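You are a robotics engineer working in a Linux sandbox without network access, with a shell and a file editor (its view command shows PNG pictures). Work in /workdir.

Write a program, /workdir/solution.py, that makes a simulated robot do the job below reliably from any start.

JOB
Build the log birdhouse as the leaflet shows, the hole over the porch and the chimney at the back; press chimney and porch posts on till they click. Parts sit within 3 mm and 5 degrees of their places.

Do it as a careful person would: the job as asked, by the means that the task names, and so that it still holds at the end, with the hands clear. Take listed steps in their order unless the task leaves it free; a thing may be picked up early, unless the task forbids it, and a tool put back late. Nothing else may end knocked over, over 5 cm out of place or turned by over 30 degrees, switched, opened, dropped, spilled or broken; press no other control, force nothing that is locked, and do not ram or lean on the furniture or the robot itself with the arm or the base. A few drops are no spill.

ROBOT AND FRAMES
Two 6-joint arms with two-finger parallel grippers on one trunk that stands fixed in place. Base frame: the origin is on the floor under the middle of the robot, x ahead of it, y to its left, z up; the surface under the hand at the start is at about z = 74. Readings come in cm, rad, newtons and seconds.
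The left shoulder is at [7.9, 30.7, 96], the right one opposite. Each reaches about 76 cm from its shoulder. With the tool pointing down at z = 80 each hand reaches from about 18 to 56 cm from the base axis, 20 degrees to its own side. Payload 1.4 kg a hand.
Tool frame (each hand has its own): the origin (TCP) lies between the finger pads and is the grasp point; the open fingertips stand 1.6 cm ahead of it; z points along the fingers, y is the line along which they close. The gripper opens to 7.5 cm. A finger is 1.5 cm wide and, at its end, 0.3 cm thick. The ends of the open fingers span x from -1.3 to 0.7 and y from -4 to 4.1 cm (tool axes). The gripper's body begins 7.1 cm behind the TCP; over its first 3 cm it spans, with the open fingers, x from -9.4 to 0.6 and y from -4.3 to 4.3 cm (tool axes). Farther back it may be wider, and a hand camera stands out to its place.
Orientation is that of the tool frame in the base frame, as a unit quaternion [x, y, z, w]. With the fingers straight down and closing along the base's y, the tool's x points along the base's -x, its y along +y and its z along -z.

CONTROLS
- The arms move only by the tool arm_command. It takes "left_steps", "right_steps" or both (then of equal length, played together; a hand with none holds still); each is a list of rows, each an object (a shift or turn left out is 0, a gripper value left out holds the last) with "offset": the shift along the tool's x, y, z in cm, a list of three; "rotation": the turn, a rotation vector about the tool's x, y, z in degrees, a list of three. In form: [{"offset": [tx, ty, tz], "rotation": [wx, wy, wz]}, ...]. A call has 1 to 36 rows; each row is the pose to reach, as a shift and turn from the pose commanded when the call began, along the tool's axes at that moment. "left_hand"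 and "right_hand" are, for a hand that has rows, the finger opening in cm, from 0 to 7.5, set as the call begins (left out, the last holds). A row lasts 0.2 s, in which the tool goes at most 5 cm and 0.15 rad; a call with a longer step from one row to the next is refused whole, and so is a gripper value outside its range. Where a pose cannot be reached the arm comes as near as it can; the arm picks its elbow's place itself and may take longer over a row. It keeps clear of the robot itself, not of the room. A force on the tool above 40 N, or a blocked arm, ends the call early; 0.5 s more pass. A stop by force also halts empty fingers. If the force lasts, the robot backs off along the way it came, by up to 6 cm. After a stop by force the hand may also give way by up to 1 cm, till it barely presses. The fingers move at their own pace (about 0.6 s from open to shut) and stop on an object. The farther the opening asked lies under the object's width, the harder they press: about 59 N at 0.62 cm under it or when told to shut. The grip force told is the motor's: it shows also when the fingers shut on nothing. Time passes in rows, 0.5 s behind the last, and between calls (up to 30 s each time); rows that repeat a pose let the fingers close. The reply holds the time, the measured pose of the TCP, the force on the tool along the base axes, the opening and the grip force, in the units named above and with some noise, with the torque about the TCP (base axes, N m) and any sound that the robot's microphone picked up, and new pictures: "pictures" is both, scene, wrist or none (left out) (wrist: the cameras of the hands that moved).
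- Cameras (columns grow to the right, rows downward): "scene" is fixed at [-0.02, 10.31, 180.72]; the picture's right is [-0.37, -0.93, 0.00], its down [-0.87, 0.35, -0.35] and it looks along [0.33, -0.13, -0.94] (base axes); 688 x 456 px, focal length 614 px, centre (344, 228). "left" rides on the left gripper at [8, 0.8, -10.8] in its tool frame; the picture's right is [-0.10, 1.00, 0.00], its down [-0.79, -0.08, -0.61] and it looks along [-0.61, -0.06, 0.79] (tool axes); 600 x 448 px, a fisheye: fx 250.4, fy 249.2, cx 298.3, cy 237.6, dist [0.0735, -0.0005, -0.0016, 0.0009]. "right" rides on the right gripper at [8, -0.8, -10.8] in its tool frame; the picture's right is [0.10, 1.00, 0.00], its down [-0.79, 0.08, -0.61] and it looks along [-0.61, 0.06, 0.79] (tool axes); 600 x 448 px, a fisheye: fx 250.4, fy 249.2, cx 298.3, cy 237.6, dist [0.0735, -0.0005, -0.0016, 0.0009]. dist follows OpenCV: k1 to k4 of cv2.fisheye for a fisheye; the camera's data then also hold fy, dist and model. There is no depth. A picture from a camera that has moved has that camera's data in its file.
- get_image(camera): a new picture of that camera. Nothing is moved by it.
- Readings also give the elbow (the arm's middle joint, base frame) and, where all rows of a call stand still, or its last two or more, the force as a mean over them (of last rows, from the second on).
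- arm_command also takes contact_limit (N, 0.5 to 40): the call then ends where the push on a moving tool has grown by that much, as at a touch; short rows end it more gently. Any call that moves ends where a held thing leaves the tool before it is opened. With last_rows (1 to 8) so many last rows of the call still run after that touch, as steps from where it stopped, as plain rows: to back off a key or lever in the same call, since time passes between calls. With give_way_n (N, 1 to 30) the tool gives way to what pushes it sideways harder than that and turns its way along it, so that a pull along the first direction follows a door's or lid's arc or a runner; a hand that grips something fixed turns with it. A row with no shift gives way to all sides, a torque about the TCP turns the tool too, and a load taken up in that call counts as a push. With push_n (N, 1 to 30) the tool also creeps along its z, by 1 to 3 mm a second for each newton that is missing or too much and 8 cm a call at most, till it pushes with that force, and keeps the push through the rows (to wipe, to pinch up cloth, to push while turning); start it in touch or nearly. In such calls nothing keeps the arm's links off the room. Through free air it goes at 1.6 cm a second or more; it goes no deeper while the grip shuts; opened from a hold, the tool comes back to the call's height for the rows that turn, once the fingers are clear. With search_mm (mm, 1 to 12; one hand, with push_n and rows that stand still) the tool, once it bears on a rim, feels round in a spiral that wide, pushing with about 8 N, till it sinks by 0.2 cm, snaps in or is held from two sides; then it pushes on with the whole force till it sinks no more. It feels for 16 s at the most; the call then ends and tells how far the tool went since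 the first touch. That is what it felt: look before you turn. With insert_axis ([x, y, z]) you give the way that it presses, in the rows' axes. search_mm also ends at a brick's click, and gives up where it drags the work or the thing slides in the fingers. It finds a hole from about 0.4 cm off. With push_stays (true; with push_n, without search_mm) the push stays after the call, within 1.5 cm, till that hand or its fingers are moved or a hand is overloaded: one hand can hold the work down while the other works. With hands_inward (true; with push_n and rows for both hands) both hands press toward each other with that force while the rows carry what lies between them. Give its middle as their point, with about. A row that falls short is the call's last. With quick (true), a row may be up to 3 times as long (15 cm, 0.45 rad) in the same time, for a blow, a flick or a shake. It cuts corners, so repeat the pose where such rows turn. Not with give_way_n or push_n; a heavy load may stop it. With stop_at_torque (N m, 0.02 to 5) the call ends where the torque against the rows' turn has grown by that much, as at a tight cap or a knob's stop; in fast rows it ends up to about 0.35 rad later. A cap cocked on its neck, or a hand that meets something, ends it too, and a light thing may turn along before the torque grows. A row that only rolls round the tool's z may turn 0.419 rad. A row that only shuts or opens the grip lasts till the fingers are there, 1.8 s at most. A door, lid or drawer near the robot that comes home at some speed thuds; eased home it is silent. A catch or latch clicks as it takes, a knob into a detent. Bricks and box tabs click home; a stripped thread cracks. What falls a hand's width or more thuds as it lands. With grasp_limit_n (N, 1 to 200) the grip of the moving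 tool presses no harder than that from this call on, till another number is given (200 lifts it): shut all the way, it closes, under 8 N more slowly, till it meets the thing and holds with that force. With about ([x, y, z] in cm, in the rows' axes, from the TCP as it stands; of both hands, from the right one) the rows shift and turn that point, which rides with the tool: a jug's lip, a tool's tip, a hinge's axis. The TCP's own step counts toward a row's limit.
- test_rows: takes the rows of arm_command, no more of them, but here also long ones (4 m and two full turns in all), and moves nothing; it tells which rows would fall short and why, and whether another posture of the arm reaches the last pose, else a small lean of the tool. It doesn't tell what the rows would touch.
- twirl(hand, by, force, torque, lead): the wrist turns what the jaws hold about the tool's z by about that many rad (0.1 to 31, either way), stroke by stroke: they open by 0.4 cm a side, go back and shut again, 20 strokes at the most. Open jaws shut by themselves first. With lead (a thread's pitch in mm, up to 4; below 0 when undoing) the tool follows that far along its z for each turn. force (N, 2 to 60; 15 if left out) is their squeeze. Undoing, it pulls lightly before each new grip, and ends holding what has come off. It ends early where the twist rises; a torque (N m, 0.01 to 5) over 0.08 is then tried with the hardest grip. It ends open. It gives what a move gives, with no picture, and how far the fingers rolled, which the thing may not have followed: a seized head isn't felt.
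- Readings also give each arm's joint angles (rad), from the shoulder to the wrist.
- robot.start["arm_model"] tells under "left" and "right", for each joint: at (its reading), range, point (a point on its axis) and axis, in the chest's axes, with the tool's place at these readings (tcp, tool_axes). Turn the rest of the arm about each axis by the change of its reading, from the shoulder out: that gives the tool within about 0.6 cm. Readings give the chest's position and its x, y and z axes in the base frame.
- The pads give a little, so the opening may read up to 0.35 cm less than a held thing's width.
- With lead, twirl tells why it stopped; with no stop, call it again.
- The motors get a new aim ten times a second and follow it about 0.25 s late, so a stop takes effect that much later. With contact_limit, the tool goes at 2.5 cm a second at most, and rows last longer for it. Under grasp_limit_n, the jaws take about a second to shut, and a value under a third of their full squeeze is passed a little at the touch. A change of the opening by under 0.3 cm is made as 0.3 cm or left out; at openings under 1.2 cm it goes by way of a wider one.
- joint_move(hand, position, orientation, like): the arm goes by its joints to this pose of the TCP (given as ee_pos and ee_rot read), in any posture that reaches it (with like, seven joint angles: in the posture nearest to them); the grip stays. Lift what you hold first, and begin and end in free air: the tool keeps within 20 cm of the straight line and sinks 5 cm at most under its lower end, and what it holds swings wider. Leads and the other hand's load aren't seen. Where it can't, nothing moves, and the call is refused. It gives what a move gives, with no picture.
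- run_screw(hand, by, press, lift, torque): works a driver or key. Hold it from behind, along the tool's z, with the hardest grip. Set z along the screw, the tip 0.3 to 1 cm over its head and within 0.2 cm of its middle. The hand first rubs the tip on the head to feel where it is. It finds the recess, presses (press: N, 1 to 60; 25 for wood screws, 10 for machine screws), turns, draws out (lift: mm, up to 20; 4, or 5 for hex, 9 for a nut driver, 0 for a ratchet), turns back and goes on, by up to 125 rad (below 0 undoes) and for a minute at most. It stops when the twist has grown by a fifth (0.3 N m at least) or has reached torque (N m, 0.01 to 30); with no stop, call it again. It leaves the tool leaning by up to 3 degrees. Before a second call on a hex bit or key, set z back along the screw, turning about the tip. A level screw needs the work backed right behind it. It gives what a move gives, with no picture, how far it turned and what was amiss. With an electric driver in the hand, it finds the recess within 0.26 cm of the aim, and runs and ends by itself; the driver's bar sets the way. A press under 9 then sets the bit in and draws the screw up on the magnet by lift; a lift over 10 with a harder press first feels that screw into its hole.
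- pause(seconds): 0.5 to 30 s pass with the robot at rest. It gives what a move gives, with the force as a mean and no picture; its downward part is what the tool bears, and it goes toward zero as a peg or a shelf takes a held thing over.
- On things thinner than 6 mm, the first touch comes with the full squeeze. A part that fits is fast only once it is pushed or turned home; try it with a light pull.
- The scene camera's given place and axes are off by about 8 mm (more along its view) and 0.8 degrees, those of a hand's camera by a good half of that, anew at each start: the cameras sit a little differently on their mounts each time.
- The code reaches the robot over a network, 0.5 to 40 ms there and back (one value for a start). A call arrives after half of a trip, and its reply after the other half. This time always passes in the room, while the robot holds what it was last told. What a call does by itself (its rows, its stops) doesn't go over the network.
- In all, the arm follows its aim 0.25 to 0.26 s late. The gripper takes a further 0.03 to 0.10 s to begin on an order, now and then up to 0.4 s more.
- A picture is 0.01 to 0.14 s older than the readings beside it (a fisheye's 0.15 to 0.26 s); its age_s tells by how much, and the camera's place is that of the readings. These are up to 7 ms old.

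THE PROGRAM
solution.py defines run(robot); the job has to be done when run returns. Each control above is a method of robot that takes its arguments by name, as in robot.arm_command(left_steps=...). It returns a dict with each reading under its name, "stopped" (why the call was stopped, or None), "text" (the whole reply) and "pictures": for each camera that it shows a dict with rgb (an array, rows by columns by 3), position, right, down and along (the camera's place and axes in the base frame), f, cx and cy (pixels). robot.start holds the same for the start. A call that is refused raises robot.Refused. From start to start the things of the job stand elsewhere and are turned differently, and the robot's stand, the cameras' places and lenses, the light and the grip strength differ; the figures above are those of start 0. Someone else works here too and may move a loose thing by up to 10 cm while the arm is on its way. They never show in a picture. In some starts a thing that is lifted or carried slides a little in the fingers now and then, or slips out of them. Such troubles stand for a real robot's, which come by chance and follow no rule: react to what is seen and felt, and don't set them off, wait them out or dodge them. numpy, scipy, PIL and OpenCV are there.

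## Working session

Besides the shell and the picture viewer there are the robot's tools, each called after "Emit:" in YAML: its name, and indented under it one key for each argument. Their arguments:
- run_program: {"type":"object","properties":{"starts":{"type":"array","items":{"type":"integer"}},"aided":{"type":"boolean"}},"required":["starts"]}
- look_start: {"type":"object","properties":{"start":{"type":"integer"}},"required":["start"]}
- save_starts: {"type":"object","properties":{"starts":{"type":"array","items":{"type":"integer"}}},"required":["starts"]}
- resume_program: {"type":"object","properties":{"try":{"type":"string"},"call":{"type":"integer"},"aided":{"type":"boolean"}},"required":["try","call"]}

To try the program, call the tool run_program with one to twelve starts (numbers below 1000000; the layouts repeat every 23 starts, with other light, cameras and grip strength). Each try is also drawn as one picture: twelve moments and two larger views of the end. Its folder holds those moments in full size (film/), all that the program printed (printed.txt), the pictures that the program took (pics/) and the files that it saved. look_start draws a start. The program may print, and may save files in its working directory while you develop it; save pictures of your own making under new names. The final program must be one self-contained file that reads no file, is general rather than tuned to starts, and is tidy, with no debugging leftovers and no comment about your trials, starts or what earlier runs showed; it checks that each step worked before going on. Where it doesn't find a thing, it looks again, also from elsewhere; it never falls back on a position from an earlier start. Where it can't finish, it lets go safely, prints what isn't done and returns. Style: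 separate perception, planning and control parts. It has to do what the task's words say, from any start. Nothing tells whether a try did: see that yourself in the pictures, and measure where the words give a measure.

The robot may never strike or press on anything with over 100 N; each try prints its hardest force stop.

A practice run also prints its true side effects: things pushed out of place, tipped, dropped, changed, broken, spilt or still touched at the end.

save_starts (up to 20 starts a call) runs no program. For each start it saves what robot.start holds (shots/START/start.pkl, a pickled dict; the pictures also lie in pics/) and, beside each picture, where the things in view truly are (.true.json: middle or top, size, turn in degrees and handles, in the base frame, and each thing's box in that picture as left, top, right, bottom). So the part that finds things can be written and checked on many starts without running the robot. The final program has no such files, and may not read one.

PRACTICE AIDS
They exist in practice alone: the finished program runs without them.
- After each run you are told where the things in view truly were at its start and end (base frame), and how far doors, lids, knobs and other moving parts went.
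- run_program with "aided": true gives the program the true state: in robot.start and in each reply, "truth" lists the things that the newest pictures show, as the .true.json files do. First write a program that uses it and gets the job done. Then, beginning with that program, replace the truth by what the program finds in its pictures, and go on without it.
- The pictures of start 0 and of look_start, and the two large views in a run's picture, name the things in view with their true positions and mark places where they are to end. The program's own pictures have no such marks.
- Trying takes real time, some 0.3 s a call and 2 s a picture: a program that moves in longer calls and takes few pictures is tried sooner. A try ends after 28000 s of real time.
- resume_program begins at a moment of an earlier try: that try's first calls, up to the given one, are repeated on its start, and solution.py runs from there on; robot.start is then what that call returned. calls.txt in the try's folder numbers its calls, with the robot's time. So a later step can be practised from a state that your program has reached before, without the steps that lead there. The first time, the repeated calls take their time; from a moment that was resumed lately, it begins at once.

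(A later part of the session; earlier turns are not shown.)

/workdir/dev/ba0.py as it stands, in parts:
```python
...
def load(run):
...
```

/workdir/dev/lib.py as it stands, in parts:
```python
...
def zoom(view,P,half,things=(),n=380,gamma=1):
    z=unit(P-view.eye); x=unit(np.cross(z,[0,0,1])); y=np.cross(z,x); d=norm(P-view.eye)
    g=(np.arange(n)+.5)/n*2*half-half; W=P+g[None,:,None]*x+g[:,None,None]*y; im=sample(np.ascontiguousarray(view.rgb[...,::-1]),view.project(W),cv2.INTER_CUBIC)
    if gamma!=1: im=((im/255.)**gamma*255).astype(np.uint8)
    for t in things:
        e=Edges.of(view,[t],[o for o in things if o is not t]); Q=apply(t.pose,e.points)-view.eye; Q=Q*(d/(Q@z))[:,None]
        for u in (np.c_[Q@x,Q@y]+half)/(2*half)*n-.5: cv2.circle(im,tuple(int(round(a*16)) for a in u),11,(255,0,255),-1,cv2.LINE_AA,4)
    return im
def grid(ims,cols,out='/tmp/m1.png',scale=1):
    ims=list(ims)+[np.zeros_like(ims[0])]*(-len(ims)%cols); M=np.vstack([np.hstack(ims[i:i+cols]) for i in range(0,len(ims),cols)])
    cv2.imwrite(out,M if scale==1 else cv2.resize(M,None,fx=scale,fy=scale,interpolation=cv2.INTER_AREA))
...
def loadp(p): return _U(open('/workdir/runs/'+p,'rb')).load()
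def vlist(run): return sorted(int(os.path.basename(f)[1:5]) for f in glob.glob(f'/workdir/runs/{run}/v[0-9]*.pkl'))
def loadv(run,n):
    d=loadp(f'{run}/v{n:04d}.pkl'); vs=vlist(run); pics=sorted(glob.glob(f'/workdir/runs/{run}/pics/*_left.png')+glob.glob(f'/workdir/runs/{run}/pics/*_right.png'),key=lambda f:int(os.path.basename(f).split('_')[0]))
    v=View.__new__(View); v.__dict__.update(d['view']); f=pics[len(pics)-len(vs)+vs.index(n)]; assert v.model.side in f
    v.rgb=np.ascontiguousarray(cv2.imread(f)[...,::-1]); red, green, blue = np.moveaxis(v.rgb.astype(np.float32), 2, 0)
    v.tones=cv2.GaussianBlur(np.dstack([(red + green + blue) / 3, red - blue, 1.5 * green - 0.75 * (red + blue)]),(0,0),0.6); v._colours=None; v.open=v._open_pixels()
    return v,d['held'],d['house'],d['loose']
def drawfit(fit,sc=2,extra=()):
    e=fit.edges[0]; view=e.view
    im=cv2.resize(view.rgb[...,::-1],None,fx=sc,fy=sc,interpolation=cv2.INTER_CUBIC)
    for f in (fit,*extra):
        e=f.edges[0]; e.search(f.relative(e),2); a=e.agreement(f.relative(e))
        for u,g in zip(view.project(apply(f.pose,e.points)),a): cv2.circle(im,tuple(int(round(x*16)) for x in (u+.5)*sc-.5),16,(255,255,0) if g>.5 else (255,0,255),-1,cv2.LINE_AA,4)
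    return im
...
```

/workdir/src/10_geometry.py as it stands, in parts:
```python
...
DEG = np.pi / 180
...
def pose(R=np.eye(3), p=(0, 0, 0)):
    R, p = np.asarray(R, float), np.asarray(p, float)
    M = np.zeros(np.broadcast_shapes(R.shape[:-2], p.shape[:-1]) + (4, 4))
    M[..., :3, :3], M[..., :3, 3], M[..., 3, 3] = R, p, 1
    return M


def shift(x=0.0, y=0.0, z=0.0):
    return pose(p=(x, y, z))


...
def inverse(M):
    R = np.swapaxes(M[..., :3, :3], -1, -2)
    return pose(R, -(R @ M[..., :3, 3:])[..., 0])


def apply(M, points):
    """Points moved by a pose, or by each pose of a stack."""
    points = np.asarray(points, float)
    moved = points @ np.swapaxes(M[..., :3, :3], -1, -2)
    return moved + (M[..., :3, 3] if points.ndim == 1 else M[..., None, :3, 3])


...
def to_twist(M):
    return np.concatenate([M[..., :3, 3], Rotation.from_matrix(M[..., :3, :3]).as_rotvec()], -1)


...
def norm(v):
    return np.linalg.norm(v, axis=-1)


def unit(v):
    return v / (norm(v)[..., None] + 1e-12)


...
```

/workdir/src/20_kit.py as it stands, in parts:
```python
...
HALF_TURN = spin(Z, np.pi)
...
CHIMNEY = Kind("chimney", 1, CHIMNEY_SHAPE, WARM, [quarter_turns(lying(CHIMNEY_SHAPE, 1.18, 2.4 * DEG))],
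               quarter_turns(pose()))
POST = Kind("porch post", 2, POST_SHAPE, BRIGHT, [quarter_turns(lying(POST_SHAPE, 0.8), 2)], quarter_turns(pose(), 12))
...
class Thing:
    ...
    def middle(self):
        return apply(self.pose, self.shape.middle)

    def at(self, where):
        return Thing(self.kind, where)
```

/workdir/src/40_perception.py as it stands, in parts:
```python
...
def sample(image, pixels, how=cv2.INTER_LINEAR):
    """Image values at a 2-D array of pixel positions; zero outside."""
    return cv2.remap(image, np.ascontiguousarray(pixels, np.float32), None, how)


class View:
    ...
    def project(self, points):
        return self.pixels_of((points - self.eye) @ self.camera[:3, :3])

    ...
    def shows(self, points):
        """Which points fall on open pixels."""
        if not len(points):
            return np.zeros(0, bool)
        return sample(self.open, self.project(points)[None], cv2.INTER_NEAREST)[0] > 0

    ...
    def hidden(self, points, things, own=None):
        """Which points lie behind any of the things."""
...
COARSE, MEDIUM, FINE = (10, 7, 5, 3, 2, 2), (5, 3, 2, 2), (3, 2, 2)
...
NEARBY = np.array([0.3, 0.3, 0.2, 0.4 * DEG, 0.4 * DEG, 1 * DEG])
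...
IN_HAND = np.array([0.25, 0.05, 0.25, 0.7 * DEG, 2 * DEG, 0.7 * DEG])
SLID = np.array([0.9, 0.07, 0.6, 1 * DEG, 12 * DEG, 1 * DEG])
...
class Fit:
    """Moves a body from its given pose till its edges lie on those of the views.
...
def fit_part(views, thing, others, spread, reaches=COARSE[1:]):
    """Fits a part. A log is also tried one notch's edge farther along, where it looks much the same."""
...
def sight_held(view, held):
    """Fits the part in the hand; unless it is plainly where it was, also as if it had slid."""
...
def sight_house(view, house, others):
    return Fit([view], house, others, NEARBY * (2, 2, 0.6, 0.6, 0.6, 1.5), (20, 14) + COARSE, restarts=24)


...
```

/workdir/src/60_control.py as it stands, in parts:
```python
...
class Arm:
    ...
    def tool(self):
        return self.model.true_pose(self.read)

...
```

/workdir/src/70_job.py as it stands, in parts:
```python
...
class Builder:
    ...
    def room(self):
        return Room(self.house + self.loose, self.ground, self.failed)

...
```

View /tmp/m1.png

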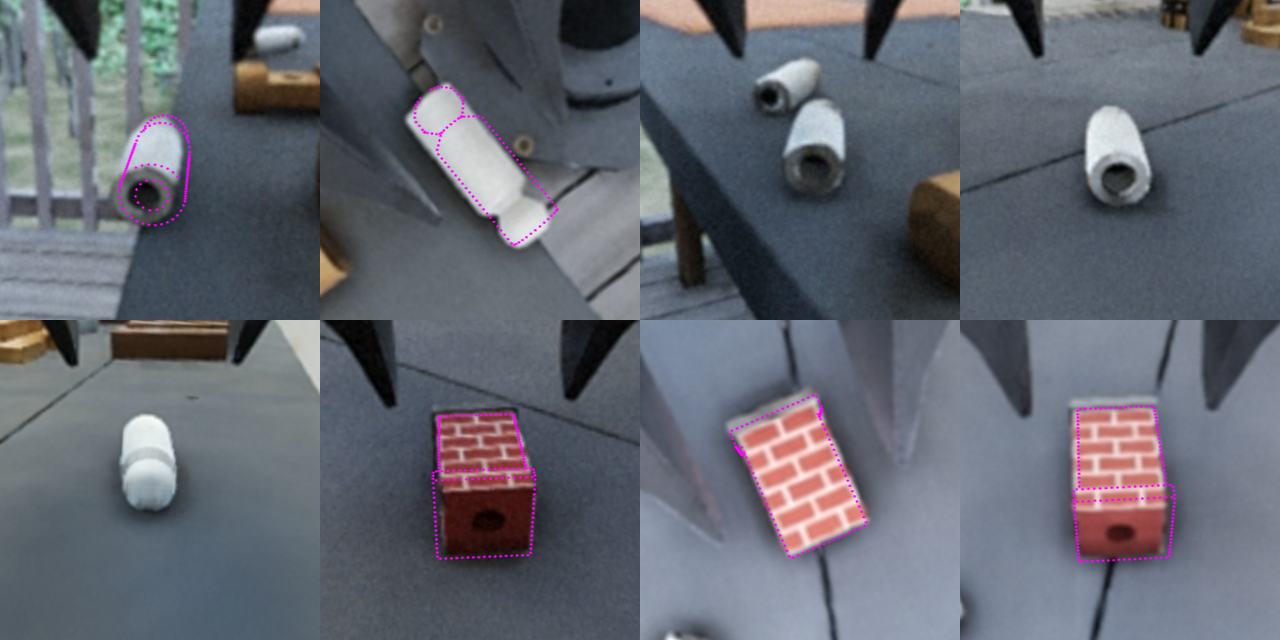

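```bash
cd /workdir && for s in 1 2 3 4 6; do echo == $s; sed -n '/insert 17/,$p' runs/023_start$s/log.txt | grep -E "insert|probe|misfit|pressed|held sup|TROUBLE|house sup 0.[0-5]" | sed -E 's/ +/ /g; s/\[[0-9]+ [0-9]+s\] //; s/ [0-9.]+s$//; s/pressed (\w+) \[[^]]* ([0-9.]+) ?\]/P\1 \2/; s/held sup ([0-9.]+)\/[0-9]+ \[ ?([^ ]+) [^ ]+ ([^ ]+) [^ ]+ ([^ ]+) .*/h\1(\2,\3,\4)/; s/house sup ([0-9.]+).*/H\1/' | tr '\n' ';' | sed 's/insert/\ninsert/g' | cut -c1-700; echo; done
```

```text
== 1

insert 17 right [50.1 -2.2] pitch 55 w2.5/4.2 c0.1;probe 0.2;h0.87(-0.11,-0.05,0.14);h0.88(0.01,-0.02,-0.07);h0.86(0.05,-0.03,-0.16);H0.49;TROUBLE HouseMoved the house does not look as expected;h0.86(-0.07,0.05,0.21);
insert 17 right [50.2 -2.4] pitch 55 w2.4/4.1 c0.1;probe 0.2;h0.88(0.03,-0.,-0.01);h0.88(0.02,-0.01,-0.07);h0.82(-0.03,0.02,-0.14);misfit [0.38 0.45];PFalse 95.25;PTrue 95.18;misfit [0.02 0.17];
insert 18 left [ 37.7 -10.3] pitch 55 w1.6/3.3 c0.2;probe 0.2;h0.66(-0.13,-0.05,2.33);H0.54;h0.68(0.01,0.01,0.14);h0.68(-0.04,0.11,0.09);misfit [0.06 0.18];PTrue 78.61;H0.54;misfit [0.02 0.05];TROUBLE Lost the porch post did not stay where it was put;
insert 19 right [35.4 -0.4] pitch 55 w1.6/3.3 c0.2;probe 0.2;h0.58(-0.01,0.03,0.01);H0.54;h0.57(-0.,0.02,-0.01);h0.54(-0.07,0.12,0.17);H0.57;misfit [0.07 0.18];PFalse 78.63;PTrue 78.53;H0.57;misfit [0.03 0.01];

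== 2

insert 17 right [ 49. -10.9] pitch 55 w2.5/4.2 c0.1;probe 0.2;h0.86(-0.14,-0.15,0.22);h0.82(0.07,-0.05,0.02);h0.87(-0.01,0.02,-0.12);misfit [0.62 0.71];PTrue 95.19;misfit [0.04 0.2 ];
insert 18 left [ 35.7 -17.8] pitch 55 w1.6/3.3 c0.2;probe 0.2;h0.61(-0.03,-0.01,-0.06);H0.56;h0.52(-0.01,-0.01,-0.03);h0.58(-0.08,0.13,0.13);misfit [0.1 0.15];PFalse 78.71;PTrue 78.63;misfit [0.02 0.06];
insert 19 left [34.3 -7.6] pitch 55 w1.6/3.3 c0.2;probe 0.2;h0.80(-0.06,0.06,5.14);h0.75(0.01,0.,-0.1);h0.70(-0.11,0.09,4.78);misfit [0.19 0.15];PFalse 78.72;PTrue 78.61;misfit [0. 0.06];

== 3

insert 17 left [ 50.6 -13.3] pitch 60 w2.5/4.2 c0.6;probe 0.2;h0.89(-0.19,0.07,0.01);h0.87(0.01,-0.02,-0.17);h0.87(-0.06,0.04,0.08);misfit [0.25 0.47];PFalse 95.38;PTrue 95.36;misfit [0.06 0.02];
insert 18 left [ 36.9 -20.1] pitch 55 w1.6/3.3 c0.2;probe 0.2;h0.69(-0.16,-0.11,0.1);H0.49;TROUBLE HouseMoved the house does not look as expected;h0.81(0.08,0.11,4.57);
insert 18 left [ 37.3 -20. ] pitch 60 w1.6/3.3 c0.2;probe 0.2;h0.68(-0.16,-0.14,-0.23);H0.52;h0.71(0.07,-0.01,-0.1);H0.57;h0.67(-0.1,0.01,0.58);H0.55;misfit [0.18 1.08];probe 0.55;h0.64(0.01,0.03,0.26);H0.51;h0.70(-0.01,0.02,0.42);H0.53;h0.73(0.01,-0.03,-0.03);misfit [0.39 1.29];probe -0.15;h0.69(-0.02,-0.01,0.29);H0.56;h0.70(-0.01,-0.,0.37);H0.54;h0.75(-0.06,0.1,0.54);misfit [0.22 0.2 ];PTrue 78.48;H0.56;misfit [0.03 0.06];
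insert 19 left [36. -9.7] pitch 60 w1.6/3.3 c0.2;probe 0.2;h0.71(-0.03,-0.17,-0.24);H0.56;h0.75(-0.04,0.02,-0.26);H0.59;h0.68(-0.02,-0.01,0.16);misfit [0.1 0.19];PFalse 78.68;PTrue 78.55;misfit [0.03 0.08];

== 4

insert 17 right [51.5 2.5] pitch 55 w2.5/4.2 c0.1;probe 0.2;h0.85(0.05,-0.2,0.12);h0.87(0.03,0.01,-0.03);h0.75(-0.02,0.,-0.16);misfit [0.4 0.3];PFalse 95.28;PTrue 95.17;misfit [0.06 0.19];
insert 18 right [39.4 -6.8] pitch 55 w1.6/3.3 c0.3;probe 0.2;h0.71(0.08,0.01,2.42);h0.71(0.03,-0.01,-0.17);h0.67(-0.09,0.01,5.21);misfit [0.19 0.16];PFalse 78.9;PTrue 78.82;misfit [0.05 0.07];
insert 19 left [36.4 2.9] pitch 55 w1.6/3.3 c0.3;probe 0.2;h0.78(-0.13,-0.04,3.79);H0.57;h0.72(0.05,-0.06,-0.19);h0.68(-0.16,-0.15,10.13);misfit [0.3 0.52];probe 0.55;h0.68(0.01,-0.06,-0.08);TROUBLE Trouble the porch post has slid too far in the hand;h0.72(0.01,-0.02,-0.05);TROUBLE Trouble there is no place to put down the porch post;h0.71(-0.03,-0.03,-0.16);TROUBLE Trouble there is no place to put down the porch post;h0.70(0.03,-0.,-0.06);TROUBLE Trouble there is no place to put down the porch post;h0.74(0.01,0.03,-0.02);TROUBLE Trouble there is no place to put down the porch post;h0.76(-0.01,0.03,-0.02);TROUBLE Trouble there is no place to put down the porch post;h0.76(0.,0.02,-0.17);TROUB

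== 6

insert 17 right [56.1 6. ] pitch 55 w2.5/4.2 c0.2;probe 0.2;h0.84(0.,-0.2,0.01);h0.87(0.05,-0.05,-0.14);h0.84(-0.03,0.,-0.05);H0.53;misfit [1.02 1.41];probe 0.55;h0.86(0.01,-0.02,-0.09);h0.86(0.02,-0.01,-0.03);h0.79(-0.03,-0.01,-0.09);misfit [0.55 0.68];PFalse 95.38;PTrue 95.28;misfit [ 0.06 -0.03];
insert 18 left [47.3 -6.2] pitch 55 w1.6/3.3 c0.3;probe 0.2;h0.79(0.12,0.38,3.81);h0.79(-0.03,0.01,0.01);h0.72(-0.01,0.02,-0.11);misfit [0.1 0.2];PTrue 78.95;misfit [0.01 0.06];TROUBLE Lost the porch post did not stay where it was put;
insert 19 right [42.6 2.5] pitch 55 w1.6/3.3 c0.1;probe 0.2;h0.76(0.01,0.06,2.15);h0.76(-0.02,-0.01,0.07);h0.76(-0.05,0.03,0.17);misfit [0.06 0.19];PFalse 78.79;PTrue 78.72;misfit [0.02 0.08];
```

```bash
cd /workdir && for a in "3 444 470" "3 548 556" "3 637 660"; do set -- $a; echo == $1; awk -F'[][ ]' -v a=$2 -v b=$3 '$2>=a && $2<=b' runs/023_start$1/log.txt | grep -vE "glide miss|settle|STEP|look (left|right)|misfit" | cut -c1-190; done
```

```text
== 3
[446 681s]    cmd right 2 {'right_hand': 0.0} w 1.9 F [0.1, -0.7, 0.7]  
[447 682s]  insert 12 right [ 50.9 -13.1] pitch -15 w2.0/3.7 c0.7
[448 682s] TROUBLE Trouble the right hand has no clear way
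[451 686s]    held sup 0.93/141 [ 0.13  0.2   0.05  0.01 -0.15  0.5 ] 0.0s
[451 686s]  insert 13 right [ 42.6 -14.1] pitch -15 w2.0/3.7 c0.6
[452 686s] TROUBLE Trouble the right hand has no clear way
[455 689s]    held sup 0.93/141 [-0.01  0.03 -0.   -0.08  0.1  -0.02] 0.0s
[455 689s]  insert 13 right [ 42.6 -14.1] pitch -15 w2.0/3.7 c0.7
[458 694s]    held sup 0.86/143 [ 0.05 -0.14  0.03 -0.24 -0.09 -0.18] 0.1s
[458 694s]    house sup 0.81/669 [-0.06 -0.35  0.08 -0.25  0.04 -0.25] 0.5s
[461 697s]    held sup 0.89/139 [ 0.    0.   -0.01 -0.16  0.11  0.12] 0.0s
[461 697s]    house sup 0.81/665 [ 0.03 -0.02  0.08 -0.21  0.01 -0.07] 0.4s
[464 701s]    held sup 0.89/139 [ 0.02 -0.01  0.01 -0.12 -0.11 -0.06] 0.0s
[464 701s]    house sup 0.80/667 [-0.01 -0.02  0.09 -0.22  0.04  0.08] 0.4s
[466 707s]      sway (1.1, 0.3) [ 0.02 -0.06  0.53 -0.15 -0.35 -0.11] F [-1.2, 0.4, 6.7]
[467 709s]    cmd right 2 {'right_hand': 3.7199999999999998} w 3.71 F [-0.5, -0.5, -0.6]  
[469 711s]    house sup 0.79/909 [-0.02  0.07  0.1  -0.27  0.21  0.02] 0.6s
[469 711s]    SEAT 13 sup 0.94/166 [] [ 0.05 -0.03  0.05 -0.34  0.34 -0.5 ]
[469 711s]  pick long plain log left [44.4 29. ] pitch 15 w2.0/3.7 c0.2
== 3
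[548 824s]    house sup 0.68/650 [ 0.05  0.21  0.23 -0.23  0.42 -0.47] 0.4s
[548 824s]    SEAT 14 sup 0.95/69 [] [ 0.06  0.22  0.28  0.06  0.56 -0.22]
[548 824s]  pick gable with a hole right [31.4 19.6] pitch -20 w1.6/3.3 c1.3
[551 830s] TROUBLE Trouble the right hand has no clear way
[551 830s]  pick gable with a hole right [31.4 19.6] pitch -20 w1.6/3.3 c3.3
[552 830s] TROUBLE Trouble the right hand has no clear way
[552 830s]  pick gable with a hole left [31.4 19.6] pitch 15 w1.6/3.3 c0.2
[554 834s]    cmd left 12 {'left_hand': 3.3} w 3.31 F [-0.4, 0.0, 0.3]  
[555 834s]    part gable with a hole sup 0.97/152 [0.06 0.02 0.19 0.1  0.27 0.04] 0.0s
== 3
[638 933s]    cmd right 15 {'right_hand': 3.5} w 3.58 F [-0.2, -1.3, 0.4]  
[639 933s]    part roof sup 0.94/382 [-0.32 -0.12  0.25 -0.32 -0.12 -0.24] 0.0s
[643 938s]    cmd right 2 {'right_hand': 0.0} w 1.74 F [-1.7, 0.0, 0.5]  
[644 940s]  set_down right [ 34.2 -38.5] pitch -10 w1.8/3.5 c0.3
[646 942s]    cmd right 19 {} w 0.0 F [2.1, -1.2, 0.0] stopped in row 8 (right hand): the held thing left the tool; the commanded pose is now the measured one stopped in row 8 (right hand): 
[647 943s] TROUBLE Trouble the right arm stopped: stopped in row 8 (right hand): the held thing left the tool; the commanded pose is now the measured one
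[649 945s]  look_at [ 46.89 -44.    75.  ] (28,)
[651 947s]    cmd right 8 {'right_hand': 7.5} w 7.45 F [0.4, -0.5, 0.3]  
[654 949s]    cmd right 8 {'right_hand': 7.5} w 7.45 F [-1.4, 0.1, -0.7]  
[655 949s]   find 2 views {'roof': 1} found 1 doubt [] 0.8s
[655 949s]  pick roof right [ 50.6 -43.4] pitch 15 w1.8/3.5 c0.7
[657 952s]    cmd right 6 {'right_hand': 3.5} w 3.55 F [1.8, -1.5, 0.6]  
[658 952s]    part roof sup 0.80/440 [-0.05  0.11  0.26 -0.62 -0.05 -0.23] 0.0s
```

```bash
cd /workdir && ls runs/023_start3 | grep -vE "^(v|t|ck)[0-9]"; sed -n '446,450p' runs/023_start3/calls.txt | cut -c1-400; sed -n 1,119p src/30_robot.py
```

```text
calls.txt
film
film.png
log.txt
pics
printed.txt
solution.py
446 680.6 s arm_command
447 682.4 s arm_command
448 682.9 s test_rows
449 684.1 s arm_command
450 686.2 s arm_command
# =============================================================================
# The robot: kinematics, its errors, and the hand's outline
# =============================================================================

SIDES = ("left", "right")
POINTING_DOWN = np.diag([-1.0, 1.0, -1.0])
WIDEST = 7.5


def aim(place, yaw=0.0, pitch=0.0, lean=0.0):
    """Tool pose, angles in degrees. The camera looks toward yaw; pitch lowers it."""
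    return pose(turn(Z, yaw * DEG) @ turn(X, lean * DEG) @ turn(Y, -pitch * DEG) @ POINTING_DOWN, place)


def read_pose(reply, side):
    return pose(Rotation.from_quat(reply[side + "_ee_rot"]).as_matrix(), reply[side + "_ee_pos"])


class ArmModel:
    """Closed-form kinematics of one arm, and how its true pose differs from the readings.

    Joints: swing, shoulder, elbow, wrist lean, side lean, roll. The errors are
    joint offsets, the camera's mount, the base's place and tilt, and the
    joints' sag per N m; calibration fills them in.
    """

    OFFSETS, MOUNT, BASE, TILT, SAG = slice(0, 6), slice(6, 12), slice(12, 15), slice(15, 17), slice(17, 21)
    EXPECTED = np.r_[np.zeros(15), 0.0, -0.7, 0.0, 0.04, 0.58, 0.65] * DEG
    SPREAD = np.r_[[2 * DEG] * 6, 0.25, 0.25, 0.5, [0.4 * DEG] * 3, [0.5] * 3, [0.8 * DEG] * 2,
                   np.array([0.1, 0.1, 0.5, 0.5]) * DEG]
    MASSES = np.array([1.0, 1.0, 0.6, 0.7])
    SOFTNESS = np.array([0.15] * 3 + [3.1] * 3) * DEG       # how far each motor gives way, per N m

    def __init__(self, start, side):
        data, joints = start["arm_model"][side], [0, 1, 3, 4, 5, 6]
        chest = np.array(start["chest position"], float)
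        points, axes = np.array(data["point"])[joints] + chest, np.array(data["axis"])[joints]
        tool = pose(Rotation.from_matrix(np.array(data["tool_axes"]).T).as_matrix(), data["tcp"] + chest)
        wrist = points[4] + axes[4] * ((points[5] - points[4]) @ axes[4])
        self.side, self.outward = side, 1 if side == "left" else -1
        self.base = np.r_[points[0, :2], points[1, 2]]
        self.links = np.r_[norm(points[1, :2] - points[0, :2]), norm(np.diff([*points[1:4], wrist], axis=0))]
        self.wrist = apply(inverse(tool), wrist)
        angles = self.solve(tool)[0]
        sense = np.sign((self.chain(angles)[2] * axes).sum(1))
        travel = np.array(data["range"])[joints] - np.array(data["at"])[joints, None]
        self.lowest, self.highest = np.sort(angles[:, None] + sense[:, None] * travel, axis=1).T
        self.errors = self.EXPECTED.copy()
        self.given_mount = inverse(read_pose(start, side)) @ camera_pose(start["pictures"][side])

    def solve(self, tools):
        """Joint angles of tool poses, and how many cm the arm could still stretch."""
        offset, upper, fore, last = self.links
        R = tools[..., :3, :3]
        wrist = tools[..., :3, 3] + R @ self.wrist - self.base
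        swing = np.arctan2(wrist[..., 1], wrist[..., 0])
        local = turn(Z, -swing) @ R @ POINTING_DOWN
        side = np.arcsin(np.clip(-local[..., 1, 2], -1, 1))
        lean = np.arctan2(-local[..., 0, 2], local[..., 2, 2])
        roll = np.arctan2(local[..., 1, 0], local[..., 1, 1])
        out, up = norm(wrist[..., :2]) - offset - last * np.sin(lean), wrist[..., 2] + last * np.cos(lean)
        span = np.hypot(out, up)
        bend = np.arccos(np.clip((span ** 2 - upper ** 2 - fore ** 2) / (2 * upper * fore), -1, 1))
        rise = np.arctan2(up, out) + np.arctan2(fore * np.sin(bend), upper + fore * np.cos(bend))
        return np.stack([swing, rise, bend, lean - rise + bend, side, roll], -1), upper + fore - span

    def chain(self, angles):
        """Tool poses, and a point on and the direction of each joint's axis."""
        swing, rise, bend, tip, side, roll = np.moveaxis(np.asarray(angles, float), -1, 0)
        plane, lean = turn(Z, swing), tip + rise - bend
        points = [self.base + 0 * plane[..., X]]
        for length, slope in zip(self.links, (0 * rise, rise, rise - bend, lean - np.pi / 2)):
            step = np.cos(slope)[..., None] * plane[..., X] + np.sin(slope)[..., None] * plane[..., Z]
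            points.append(points[-1] + length * step)
        leaned = plane @ turn(Y, -lean)
        R = leaned @ turn(X, side) @ turn(Z, roll) @ POINTING_DOWN
        axes = [plane[..., Z], -plane[..., Y], plane[..., Y], -plane[..., Y], leaned[..., X], -R[..., Z]]
        return pose(R, points[-1] - R @ self.wrist), np.stack(points + points[-1:], -2), np.stack(axes, -2)

    def _deflection(self, angles, errors):
        tools, points, axes = self.chain(angles)
        centres = np.stack([points[..., 1:3, :].mean(-2), points[..., 2:4, :].mean(-2), points[..., 4, :],
                            apply(tools, np.array([self.wrist[0], 0, -10.0]))], -2)
        levers = centres[..., None, :, :] - points[..., 1:5, None, :]
        torques = (np.cross(levers, (0, 0, -0.0981)) * axes[..., 1:5, None, :]).sum(-1)
        deflection = np.zeros_like(angles) + errors[self.OFFSETS]
        deflection[..., 1:5] += (torques * np.triu(np.tile(self.MASSES, (4, 1)))).sum(-1) * errors[self.SAG]
        return deflection

    def _stand(self, errors):
        tilt = from_twist(np.r_[errors[self.BASE], errors[self.TILT], 0])
        return pose(p=self.base) @ tilt @ pose(p=-self.base)

    def true_pose(self, read, errors=None):
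        errors = self.errors if errors is None else errors
        angles = self.solve(read)[0]
        return self._stand(errors) @ self.chain(angles + self._deflection(angles, errors))[0]

    def angles_for(self, tools):
        """Joint angles to command for true tool poses, and the room left to their limits in rad."""
        true, stretch = self.solve(inverse(self._stand(self.errors)) @ tools)
        angles = true - self._deflection(true - self.errors[self.OFFSETS], self.errors)
        room = np.minimum(angles - self.lowest, self.highest - angles).min(-1)
        return angles, np.minimum(room, (stretch - 0.3) / 8)

    def pressing(self, angles, point, direction, forces):
        """Joint angles to command so that the soft arm keeps its posture and presses on a point."""
        _, points, axes = self.chain(angles)
        torques = (np.cross(point - points, direction) * axes).sum(1) / 100
        return angles + np.outer(forces, torques * (self.SOFTNESS + np.r_[0, self.errors[self.SAG], 0]))

    def mount_error(self, errors=None):
        return from_twist((self.errors if errors is None else errors)[self.MOUNT])

    def mount(self):
        return self.given_mount @ self.mount_error()


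def camera_pose(picture):
```

```bash
cd /workdir && grep -E "house sup 0.(4|5[0-2])" runs/023_start[13]/log.txt | cut -c1-120; cat > /tmp/t.py <<'E'
from lib import *
ims=[]
for run,n in [('023_start1',643),('023_start3',738)]:
    v,held,house,loose=loadv(run,n)
    part=held.at(sight_held(v,held).pose)
    f=sight_house(v,house,loose+[part]); print(f.support,f.count)
    ims.append(drawfit(f,1.6)[:600,160:800] if 0 else cv2.resize(drawfit(f,2)[0:800,200:1000],(640,640),interpolation=cv2.INTER_AREA))
grid(ims,2)
E
./py /tmp/t.py
```

```text
runs/023_start1/log.txt:[643 964s]    house sup 0.49/226 [-0.48 -0.16 -0.06 -0.15  0.22  2.34] 0.2s
runs/023_start3/log.txt:[738 1061s]    house sup 0.49/736 [ 0.39  0.32  0.15 -0.26  0.08 -0.72] 0.4s
runs/023_start3/log.txt:[754 1095s]    house sup 0.52/739 [ 0.03  0.33  0.18  0.02 -0.08 -0.04] 0.4s
runs/023_start3/log.txt:[764 1107s]    house sup 0.51/719 [-0.14 -0.01  0.21 -0.07  0.04 -0.63] 0.4s
0.4890276369867112 226
0.4896312154127928 736
```

View /tmp/m1.png

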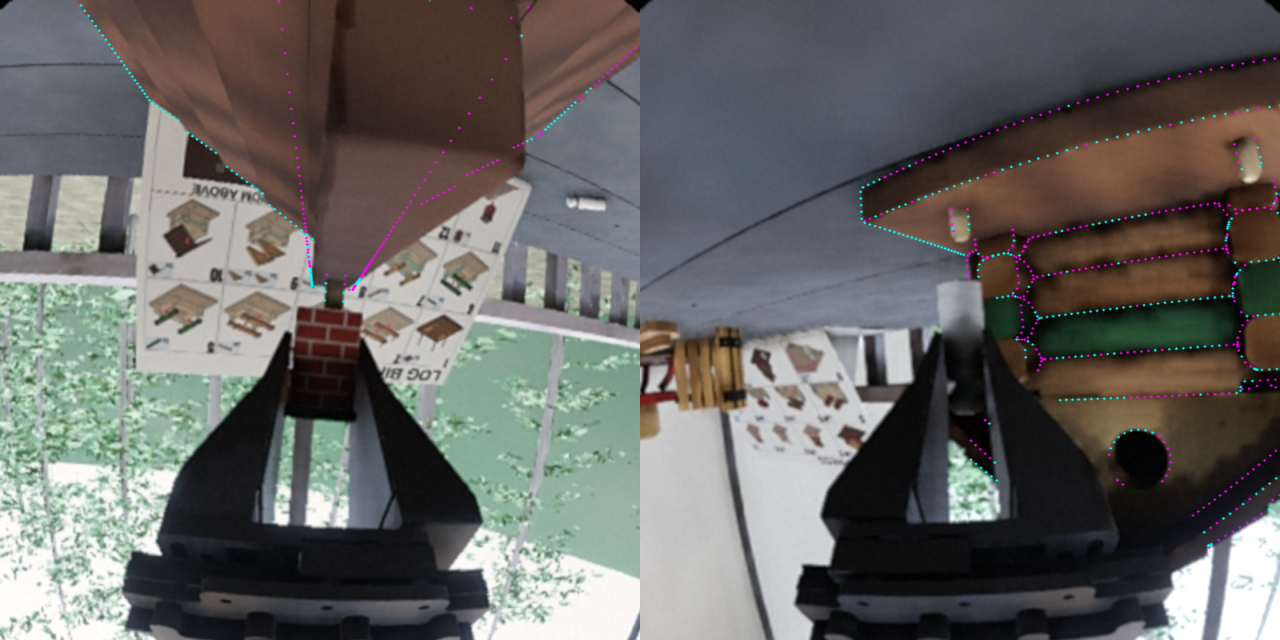

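```bash
cd /workdir && awk -F'[][ ]' '$2>=636 && $2<=676' runs/023_start3/log.txt | grep -E "pick|set_down|insert|held|part" | cut -c1-150; cat > /tmp/t.py <<'E'
from lib import *
ims=[]
for run,n in [('023_start3',639),('023_start3',652)]:
    n=min(vlist(run),key=lambda k:abs(k-n)); v,held,house,loose=loadv(run,n)
    ims.append(v.rgb[...,::-1])
grid(ims,2,scale=0.9)
for s in (1,2,3,4,5,6):
    run=f'023_start{s}'; views=[loadv(run,n)[0] for n in vlist(run)[2:24]]
    b=loadp(f'{run}/ck0074.pkl')[0]
    print(s,'near_edge',b.ground.near_edge)
E
./py /tmp/t.py
```

```text
[636 928s]  pick roof right [ 55.4 -45.1] pitch -10 w1.8/3.5 c1.5
[639 933s]    part roof sup 0.94/382 [-0.32 -0.12  0.25 -0.32 -0.12 -0.24] 0.0s
[644 940s]  set_down right [ 34.2 -38.5] pitch -10 w1.8/3.5 c0.3
[646 942s]    cmd right 19 {} w 0.0 F [2.1, -1.2, 0.0] stopped in row 8 (right hand): the held thing left the tool; the commanded pose is now the meas
[647 943s] TROUBLE Trouble the right arm stopped: stopped in row 8 (right hand): the held thing left the tool; the commanded pose is now the measured 
[655 949s]  pick roof right [ 50.6 -43.4] pitch 15 w1.8/3.5 c0.7
[658 952s]    part roof sup 0.80/440 [-0.05  0.11  0.26 -0.62 -0.05 -0.23] 0.0s
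[663 959s]  insert 16 right [ 46.8 -13.9] pitch 15 w1.8/3.5 c0.4
[666 966s]    held sup 0.85/371 [-0.03  0.04 -0.05 -0.02 -0.52 -0.32] 0.2s
[669 968s]    held sup 0.86/367 [-0.01  0.02 -0.01  0.03 -0.06  0.11] 0.2s
[672 972s]    held sup 0.84/363 [-0.03 -0.01  0.02  0.04  0.15  0.08] 0.2s
[676 977s]  pick chimney left [35.6 32.2] pitch -28 w2.5/4.2 c0.4
1 near_edge 28.433490055617057
2 near_edge 21.03270874025947
3 near_edge 22.244217335682194
4 near_edge 27.846267437387162
5 near_edge 26.140499435503123
6 near_edge 28.8563173187305
```

View /tmp/m1.png

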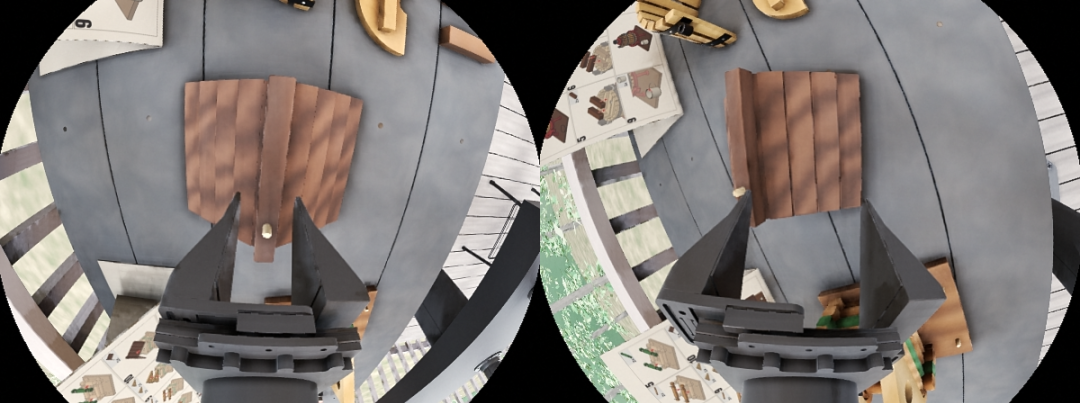

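```bash
cd /workdir && cat > /tmp/t.py <<'E'
from lib import *
for s in (1,2,3,4,5,6):
    run=f'023_start{s}'; seen={}
    for n in vlist(run)[:24]:
        f=f'/workdir/runs/{run}/t{n:04d}.pkl'
        if os.path.exists(f):
            for t in pickle.load(open(f,'rb')):
                if 'chim' in str(t) or 'post' in str(t): seen[str(t.get('name'))+str(t.get('middle'))]=t
    b=loadp(f'{run}/ck0074.pkl')[0]
    print(s,[{k:v for k,v in t.items() if k!='box'} for t in seen.values()][:3] if s==1 else [(t['name'],t['middle'],t.get('turn')) for t in seen.values()])
    print('   ',[(t.kind.name,t.middle.round(1),round(np.degrees(np.arctan2(t.pose[1,2],t.pose[0,2])))) for t in b.loose if t.kind in (CHIMNEY,POST)])
E
./py /tmp/t.py; cat dev/calall.sh; cat src/10_geometry.py | sed -n '1,30p;105,240p'
```

```text
1 []
    [('porch post', array([70.8, 35.9, 74.8]), -51), ('porch post', array([34.1, 42.2, 74.8]), -173), ('chimney', array([57. , 41.2, 75.2]), 148)]
2 []
    [('porch post', array([40. , 31.8, 74.8]), -110), ('porch post', array([29.4, 37.4, 74.8]), 101), ('chimney', array([56.4, 27.2, 75.2]), -141)]
3 []
    [('porch post', array([40.2, 38.6, 74.8]), 63), ('porch post', array([25.7, 25.6, 74.8]), -69), ('chimney', array([35.6, 32.2, 75.2]), -75)]
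4 []
    [('porch post', array([44.7, 52. , 74.8]), -146), ('porch post', array([66.1, 41.9, 74.8]), 104), ('chimney', array([54.8, 42. , 75.2]), -36)]
5 []
    [('porch post', array([33.6, 33.4, 74.8]), 45), ('porch post', array([28.2,  0.5, 74.8]), 53), ('chimney', array([55.3, 35.5, 75.2]), -18)]
6 []
    [('porch post', array([63.3, 45. , 74.8]), -74), ('porch post', array([58.9, 54. , 74.8]), -77), ('chimney', array([58. , 43.5, 75.2]), 9)]
cd /workdir/dev; ../py cal.py 010_start{0,1,2,3} 011_start{4,6,7,8} > /tmp/o1 2>&1 & ../py cal.py 010_start{5,10,13,20} 011_start{9,11,12,14} > /tmp/o2 2>&1; wait; cat /tmp/o1 /tmp/o2
"""Builds the log birdhouse with two arms and their wrist cameras.

Lengths are in cm, angles in rad, poses are 4x4 matrices in the base frame.
The parts, in order: geometry, the kit's and the robot's models, perception,
planning, control, and the job itself.
"""
import contextlib
import functools
import itertools
from collections import Counter

import cv2
import numpy as np
from scipy.sparse.csgraph import dijkstra
from scipy.spatial import ConvexHull
from scipy.spatial.transform import Rotation

DEG = np.pi / 180
X, Y, Z = 0, 1, 2


class Trouble(Exception):
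    """A step did not work out; the message tells what was seen or felt."""


class Changed(Trouble):
    """Things are otherwise than planned for, but known."""


class Lost(Trouble):
    d = to_twist(inverse(A) @ B)
    return norm(d[..., :3]), norm(d[..., 3:])


def heading(M):
    """How far a nearly level pose is turned about the vertical."""
    return np.arctan2(M[..., Y, X] - M[..., X, Y], M[..., X, X] + M[..., Y, Y])


def between(A, B, shares):
    """Poses on the straight way from A to B."""
    return A @ from_twist(np.outer(shares, to_twist(inverse(A) @ B)))


def norm(v):
    return np.linalg.norm(v, axis=-1)


def unit(v):
    return v / (norm(v)[..., None] + 1e-12)


def prism(profile, axis, low, high):
    return np.vstack([np.insert(np.array(profile, float), axis, v, axis=1) for v in (low, high)])


def block(x0, x1, y0, y1, z0, z1):
    return prism([(x0, y0), (x1, y0), (x1, y1), (x0, y1)], Z, z0, z1)


def turned(profile, centre=(0, 0), sides=12):
    """Corners of a round piece; the profile lists (radius, height)."""
    angles = (np.arange(sides) + 0.5) * 2 * np.pi / sides
    ring = np.c_[np.cos(angles), np.sin(angles)] / np.cos(np.pi / sides)
    return np.vstack([np.insert(r * ring + centre, Z, z, axis=1) for r, z in profile])


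class Shape:
    """A solid made of convex pieces, with points sampled along its edges.

    Rims are the round edges of holes, as (centre, normal, radius); creases are
    inner edges, as (end, end, normal, normal). Clarity tells from a point and its
    direction how well an edge shows in pictures, from 0 to 1. A point's tangent
    is as long as the stretch of edge that it stands for.
    """

    def __init__(self, pieces, rims=(), creases=(), step=0.3, clarity=lambda point, along: 1.0):
        self.pieces = [np.array(p, float) for p in pieces]
        faces = [self._faces(p) for p in self.pieces]
        most = max(map(len, faces))
        self.faces = np.array([np.vstack([f] + [f[:1]] * (most - len(f))) for f in faces])
        self.boxes = np.array([(p.min(0), p.max(0)) for p in self.pieces])
        self.low, self.high = self.boxes[:, 0].min(0), self.boxes[:, 1].max(0)
        self.middle = (self.low + self.high) / 2
        self.corners = np.vstack(self.pieces)
        self.radius = norm(self.corners - self.middle).max()
        rows = [row for k, f in enumerate(faces) for row in self._edge_samples(k, f, step)]
        rows += [row for rim in rims for row in self._rim_samples(*rim)]
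        for first, last, a, b in np.array(creases, float):
            points, tangent = self._line_samples(first, last, step)
            rows += [(point, tangent, a, b) for point in points]
        clarities = np.array([clarity(row[0], unit(row[1])) for row in rows])
        self.points, self.tangents, self.left, self.right = np.swapaxes(np.array(rows)[clarities > 0], 0, 1)
        self.clarity = clarities[clarities > 0]
        bend = (self.left * self.right).sum(1)
        self.sharp = (bend > 0.9999) | (bend < np.cos(55 * DEG))

    @staticmethod
    def _faces(corners):
        faces = []
        for face in ConvexHull(corners).equations:
            if all(np.abs(face - other).max() > 1e-3 for other in faces):
                faces.append(face)
        return np.array(faces)

    @staticmethod
    def _line_samples(first, last, step):
        count = int(norm(last - first) / step + 0.5)
        tangent = (last - first) / max(count, 1)
        return first + np.outer(np.arange(count) + 0.5, tangent), tangent

    def _edge_samples(self, k, faces, step):
        corners, others = self.pieces[k], np.delete(self.faces, k, axis=0)
        touching = np.abs(corners @ faces[:, :3].T + faces[:, 3]) < 1e-3
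        for i, j in itertools.combinations(range(len(faces)), 2):
            ends = corners[touching[:, i] & touching[:, j]]
            if len(ends) < 2:
                continue
            a, b = faces[i, :3], faces[j, :3]
            along = ends @ np.cross(a, b)
            points, tangent = self._line_samples(ends[along.argmin()], ends[along.argmax()], step)
            for u, v in ((a, b), (b, a)):
                beyond = points + 0.02 * unit(v - u * (u @ v)) - 0.004 * u
                outside = (others[..., :3] @ beyond.T + others[..., 3:]).max(1) > 0
                points = points[outside.all(0)]
            for point in points:
                yield point, tangent, a, b

    @staticmethod
    def _rim_samples(centre, normal, radius):
        normal = np.array(normal, float)
        a = unit(np.cross(normal, (0.3, 0.5, 0.7)))
        step = 2 * np.pi / max(14, int(20 * radius))
        for angle in np.arange(step / 2, 2 * np.pi, step):
            out = a * np.cos(angle) + np.cross(normal, a) * np.sin(angle)
            yield centre + radius * out, radius * step * np.cross(normal, out), normal, normal

    def distance(self, points, limit):
        """Lower bound of the distance to points given in the shape's frame, up to a limit for each."""
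        result = np.zeros(len(points)) + limit
        close = np.flatnonzero(np.maximum(self.low - points, points - self.high).max(1) < result)
        for faces, (low, high) in zip(self.faces, self.boxes) if len(close) else ():
            beyond = np.maximum(low - points[close], points[close] - high)
            inside = beyond.max(1) < result[close]
            near, to_box = close[inside], norm(np.maximum(beyond[inside], 0))
            to_faces = (points[near] @ faces[:, :3].T + faces[:, 3]).max(1)
            result[near] = np.minimum(result[near], np.where(to_box > 0, np.maximum(to_faces, to_box), to_faces))
        return result

    def hides(self, eye, points, grow, short):
        """Which points the shape hides from the eye, all in the shape's frame."""
        length = norm(points - eye)
        rays = unit(points - eye) + 1e-9
        a, b = (self.low - grow - eye) / rays, (self.high + grow - eye) / rays
        enter, leave = np.minimum(a, b).max(1), np.maximum(a, b).min(1)
        near = np.flatnonzero((enter < leave) & (enter < length) & (leave > 0))
        hidden = np.zeros(len(points), bool)
        if len(near):
            slope = self.faces[..., :3] @ rays[near].T
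            reach = (grow - self.faces[..., :3] @ eye - self.faces[..., 3])[..., None] / slope
            enter = np.where(slope < 0, reach, 0).max(1)
            leave = np.where(slope > 0, reach, np.inf).min(1)
            hidden[near] = (enter < np.minimum(leave, length[near] - short)).any(0)
        return hidden
```

```bash
cd /workdir && cat > /tmp/t.py <<'E'
from lib import *
def feat(v,t,others):
    L=t.shape.high[Z]; toward=unit(v.eye-t.middle); f=toward@t.pose[:3,Z]
    if abs(f)<0.3 or norm(v.eye-t.middle)>45: return None
    z=L if f>0 else 0
    r=0.55 if t.kind is CHIMNEY else 0.12
    end=apply(t.pose,np.array([(a*r,b*r,z) for a in (-1,0,1) for b in (-1,0,1)]))
    side=apply(t.pose,np.array([(0,0,k*L) for k in (.3,.35,.4,.45,.5,.55,.6)]))+(0,0,t.shape.high[X]*.85)
    P=np.vstack([end,side])
    if not v.shows(P).all() or v.hidden(P,others).any(): return None
    T=sample(v.tones,v.project(P)[None])[0]
    val=T[:,1]/(T[:,0]+15) if t.kind is CHIMNEY else T[:,0]
    return round(float(f),2), round(float(val[:9].mean()/val[9:].mean()),2), round(float(norm(v.eye-t.middle)))
for s in (1,2,3,4,5,6):
    run=f'023_start{s}'; views=[loadv(run,n)[0] for n in vlist(run)[2:24]]
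    b=loadp(f'{run}/ck0074.pkl')[0]
    for t in b.loose:
        if t.kind in (CHIMNEY,POST):
            o=[x for x in b.room.things if x is not t]; out=[]
            for v in views:
                if feat(v,t,o):
                    f=Fit([v],[t],o,NEARBY*(1,1,.5,1,1,1),FINE)
                    out.append(feat(v,t.at(f.pose),o))
            print(s,t.kind.name,[x for x in out if x])
for run,n,kind in [('023_start5',116,POST),('023_start5',130,POST),('023_start2',649,CHIMNEY),('023_start2',654,CHIMNEY),('023_start3',695,CHIMNEY)]:
    v,held,house,loose=loadv(run,n); t=min((x for x in loose if x.kind is kind),key=lambda x:norm(x.middle-v.tool[:3,3]))
    a=pose(p=t.middle)
    for g in (t,t.at(a@HALF_TURN@inverse(a)@t.pose)):
        f=fit_part([v],g,[],NEARBY*(2,2,.8,1,1,4),COARSE); print(run,n,round(f.support,2),feat(v,t.at(f.pose),[]))
E
./py /tmp/t.py
```

```text
1 porch post []
1 porch post []
1 chimney [(0.55, -0.52, 39), (0.46, -0.81, 37)]
2 porch post [(0.49, 0.35, 38), (0.59, 0.41, 39), (0.53, 0.33, 37), (0.38, 0.47, 34)]
2 porch post [(-0.54, 0.71, 39), (-0.59, 0.26, 40), (-0.31, 0.41, 32)]
2 chimney [(0.68, -0.01, 43), (0.67, 0.31, 37), (0.42, -0.08, 34), (0.63, -0.09, 41), (0.45, -0.2, 34)]
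3 porch post [(-0.61, 0.98, 41), (-0.7, 0.98, 43), (-0.63, 0.92, 40), (-0.54, 1.21, 36), (-0.36, 1.26, 32)]
3 porch post [(0.3, 1.16, 34), (0.35, 1.09, 33), (-0.33, 1.01, 37)]
3 chimney [(0.43, 0.45, 37), (0.46, -2.45, 38), (0.55, 0.95, 36)]
4 porch post [(0.66, 0.64, 45), (0.48, 0.63, 39), (0.68, 0.6, 43), (0.41, 0.72, 34)]
4 porch post []
4 chimney [(-0.4, 0.6, 37), (-0.31, 0.19, 36)]
5 porch post [(-0.41, 0.98, 37), (-0.55, 0.96, 38), (-0.37, 0.74, 37), (-0.34, 1.02, 32), (0.31, 0.59, 34)]
5 porch post [(0.37, 0.49, 35), (0.48, 0.54, 33), (0.48, 1.14, 30), (0.69, 0.66, 41), (0.48, 0.67, 37), (0.51, 0.97, 39), (-0.34, 1.04, 37), (-0.37, 0.99, 34), (-0.33, 0.98, 31), (-0.38, 0.91, 43), (-0.49, 1.05, 39), (-0.56, 0.81, 41)]
5 chimney [(-0.48, -2.01, 42), (-0.33, -3.02, 34), (-0.54, 1.07, 38), (-0.43, 3.15, 37)]
6 porch post []
6 porch post []
6 chimney [(-0.53, -0.22, 39), (-0.56, -0.16, 40), (-0.44, 0.15, 38)]
023_start5 116 0.71 (-0.93, 0.12, 16)
023_start5 116 0.74 (0.93, 0.24, 16)
023_start5 130 0.71 (-0.93, 0.13, 17)
023_start5 130 0.76 (0.93, 0.33, 16)
023_start2 649 0.61 (0.83, 2.36, 16)
023_start2 649 0.83 (-0.79, 2.34, 16)
023_start2 654 0.85 (-0.9, 2.94, 16)
023_start2 654 0.69 (0.94, 2.17, 17)
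023_start3 695 0.61 (0.68, 2.52, 17)
023_start3 695 0.89 (-0.63, 2.68, 17)
```

```bash
cd /workdir && cat > /tmp/t.py <<'E'
from lib import *
import re
ims=[]
for s in (1,2,3,4,6):
    run=f'023_start{s}'; out=[]
    for n in vlist(run):
        if n<600: continue
        d=loadp(f'{run}/v{n:04d}.pkl')
        if not d['held'] or d['held'].kind is not POST: continue
        v,held,house,loose=loadv(run,n)
        if v.tool[2,0]>-0.6 or v.opening>1.7 or (v.tool@held.pose)[2,2]<.8: continue
        pads, body = v.tool @ shift(z=0.8), [held.at(v.tool @ held.pose)]
        best = Fit([v], body, (), IN_HAND, MEDIUM, pads, restarts=24, enough=0.88)
        slid = Fit([v], body, (), SLID, (20, 14) + COARSE, pads, restarts=60)
        slid = Fit([v], [held.at(slid.pose)], (), IN_HAND, MEDIUM, pads, restarts=24, enough=0.88)
        tw=to_twist(inverse(v.tool) @ slid.pose @ inverse(held.pose))
        out.append(f'{n}:{best.support:.2f}/{slid.support:.2f}({tw[4]/DEG:.0f})')
        if s==4 and n in (702,705,709,711) or s==2 and n>735 and len(ims)<4:
            ims.append(zoom(v,apply(best.pose,np.array([0,0,1.])),3,[held.at(best.pose)],n=300,gamma=.7))
    print(s,*out)
grid(ims,4)
E
./py /tmp/t.py
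```

```text
1 707:0.59/0.66(2) 710:0.68/0.68(2) 718:0.68/0.70(-1) 764:0.58/0.57(-0) 767:0.57/0.56(-0) 773:0.54/0.57(1)
2 708:0.61/0.61(-1) 711:0.52/0.51(-0) 714:0.58/0.59(0) 735:0.68/0.80(5) 739:0.75/0.76(0) 745:0.67/0.70(5)
3 738:0.69/0.71(2) 754:0.68/0.66(-2) 757:0.71/0.73(-1) 762:0.67/0.68(3) 764:0.64/0.65(-0) 767:0.70/0.69(4) 775:0.73/0.75(-2) 777:0.69/0.70(2) 781:0.70/0.71(4) 789:0.75/0.76(3) 806:0.71/0.72(-3) 809:0.75/0.77(-4) 813:0.68/0.68(2)
4 655:0.67/0.71(2) 658:0.71/0.67(-1) 664:0.61/0.67(5) 702:0.68/0.78(4) 705:0.72/0.72(-1) 709:0.60/0.68(10) 711:0.68/0.66(-1) 714:0.72/0.72(-1) 717:0.71/0.69(-2) 720:0.70/0.69(-1) 723:0.74/0.76(-1) 726:0.76/0.75(-1) 729:0.76/0.77(-2) 732:0.78/0.79(-2)
6 753:0.72/0.79(4) 756:0.79/0.78(0) 761:0.72/0.72(-1) 806:0.70/0.76(2) 809:0.76/0.77(1) 814:0.76/0.75(2)
```

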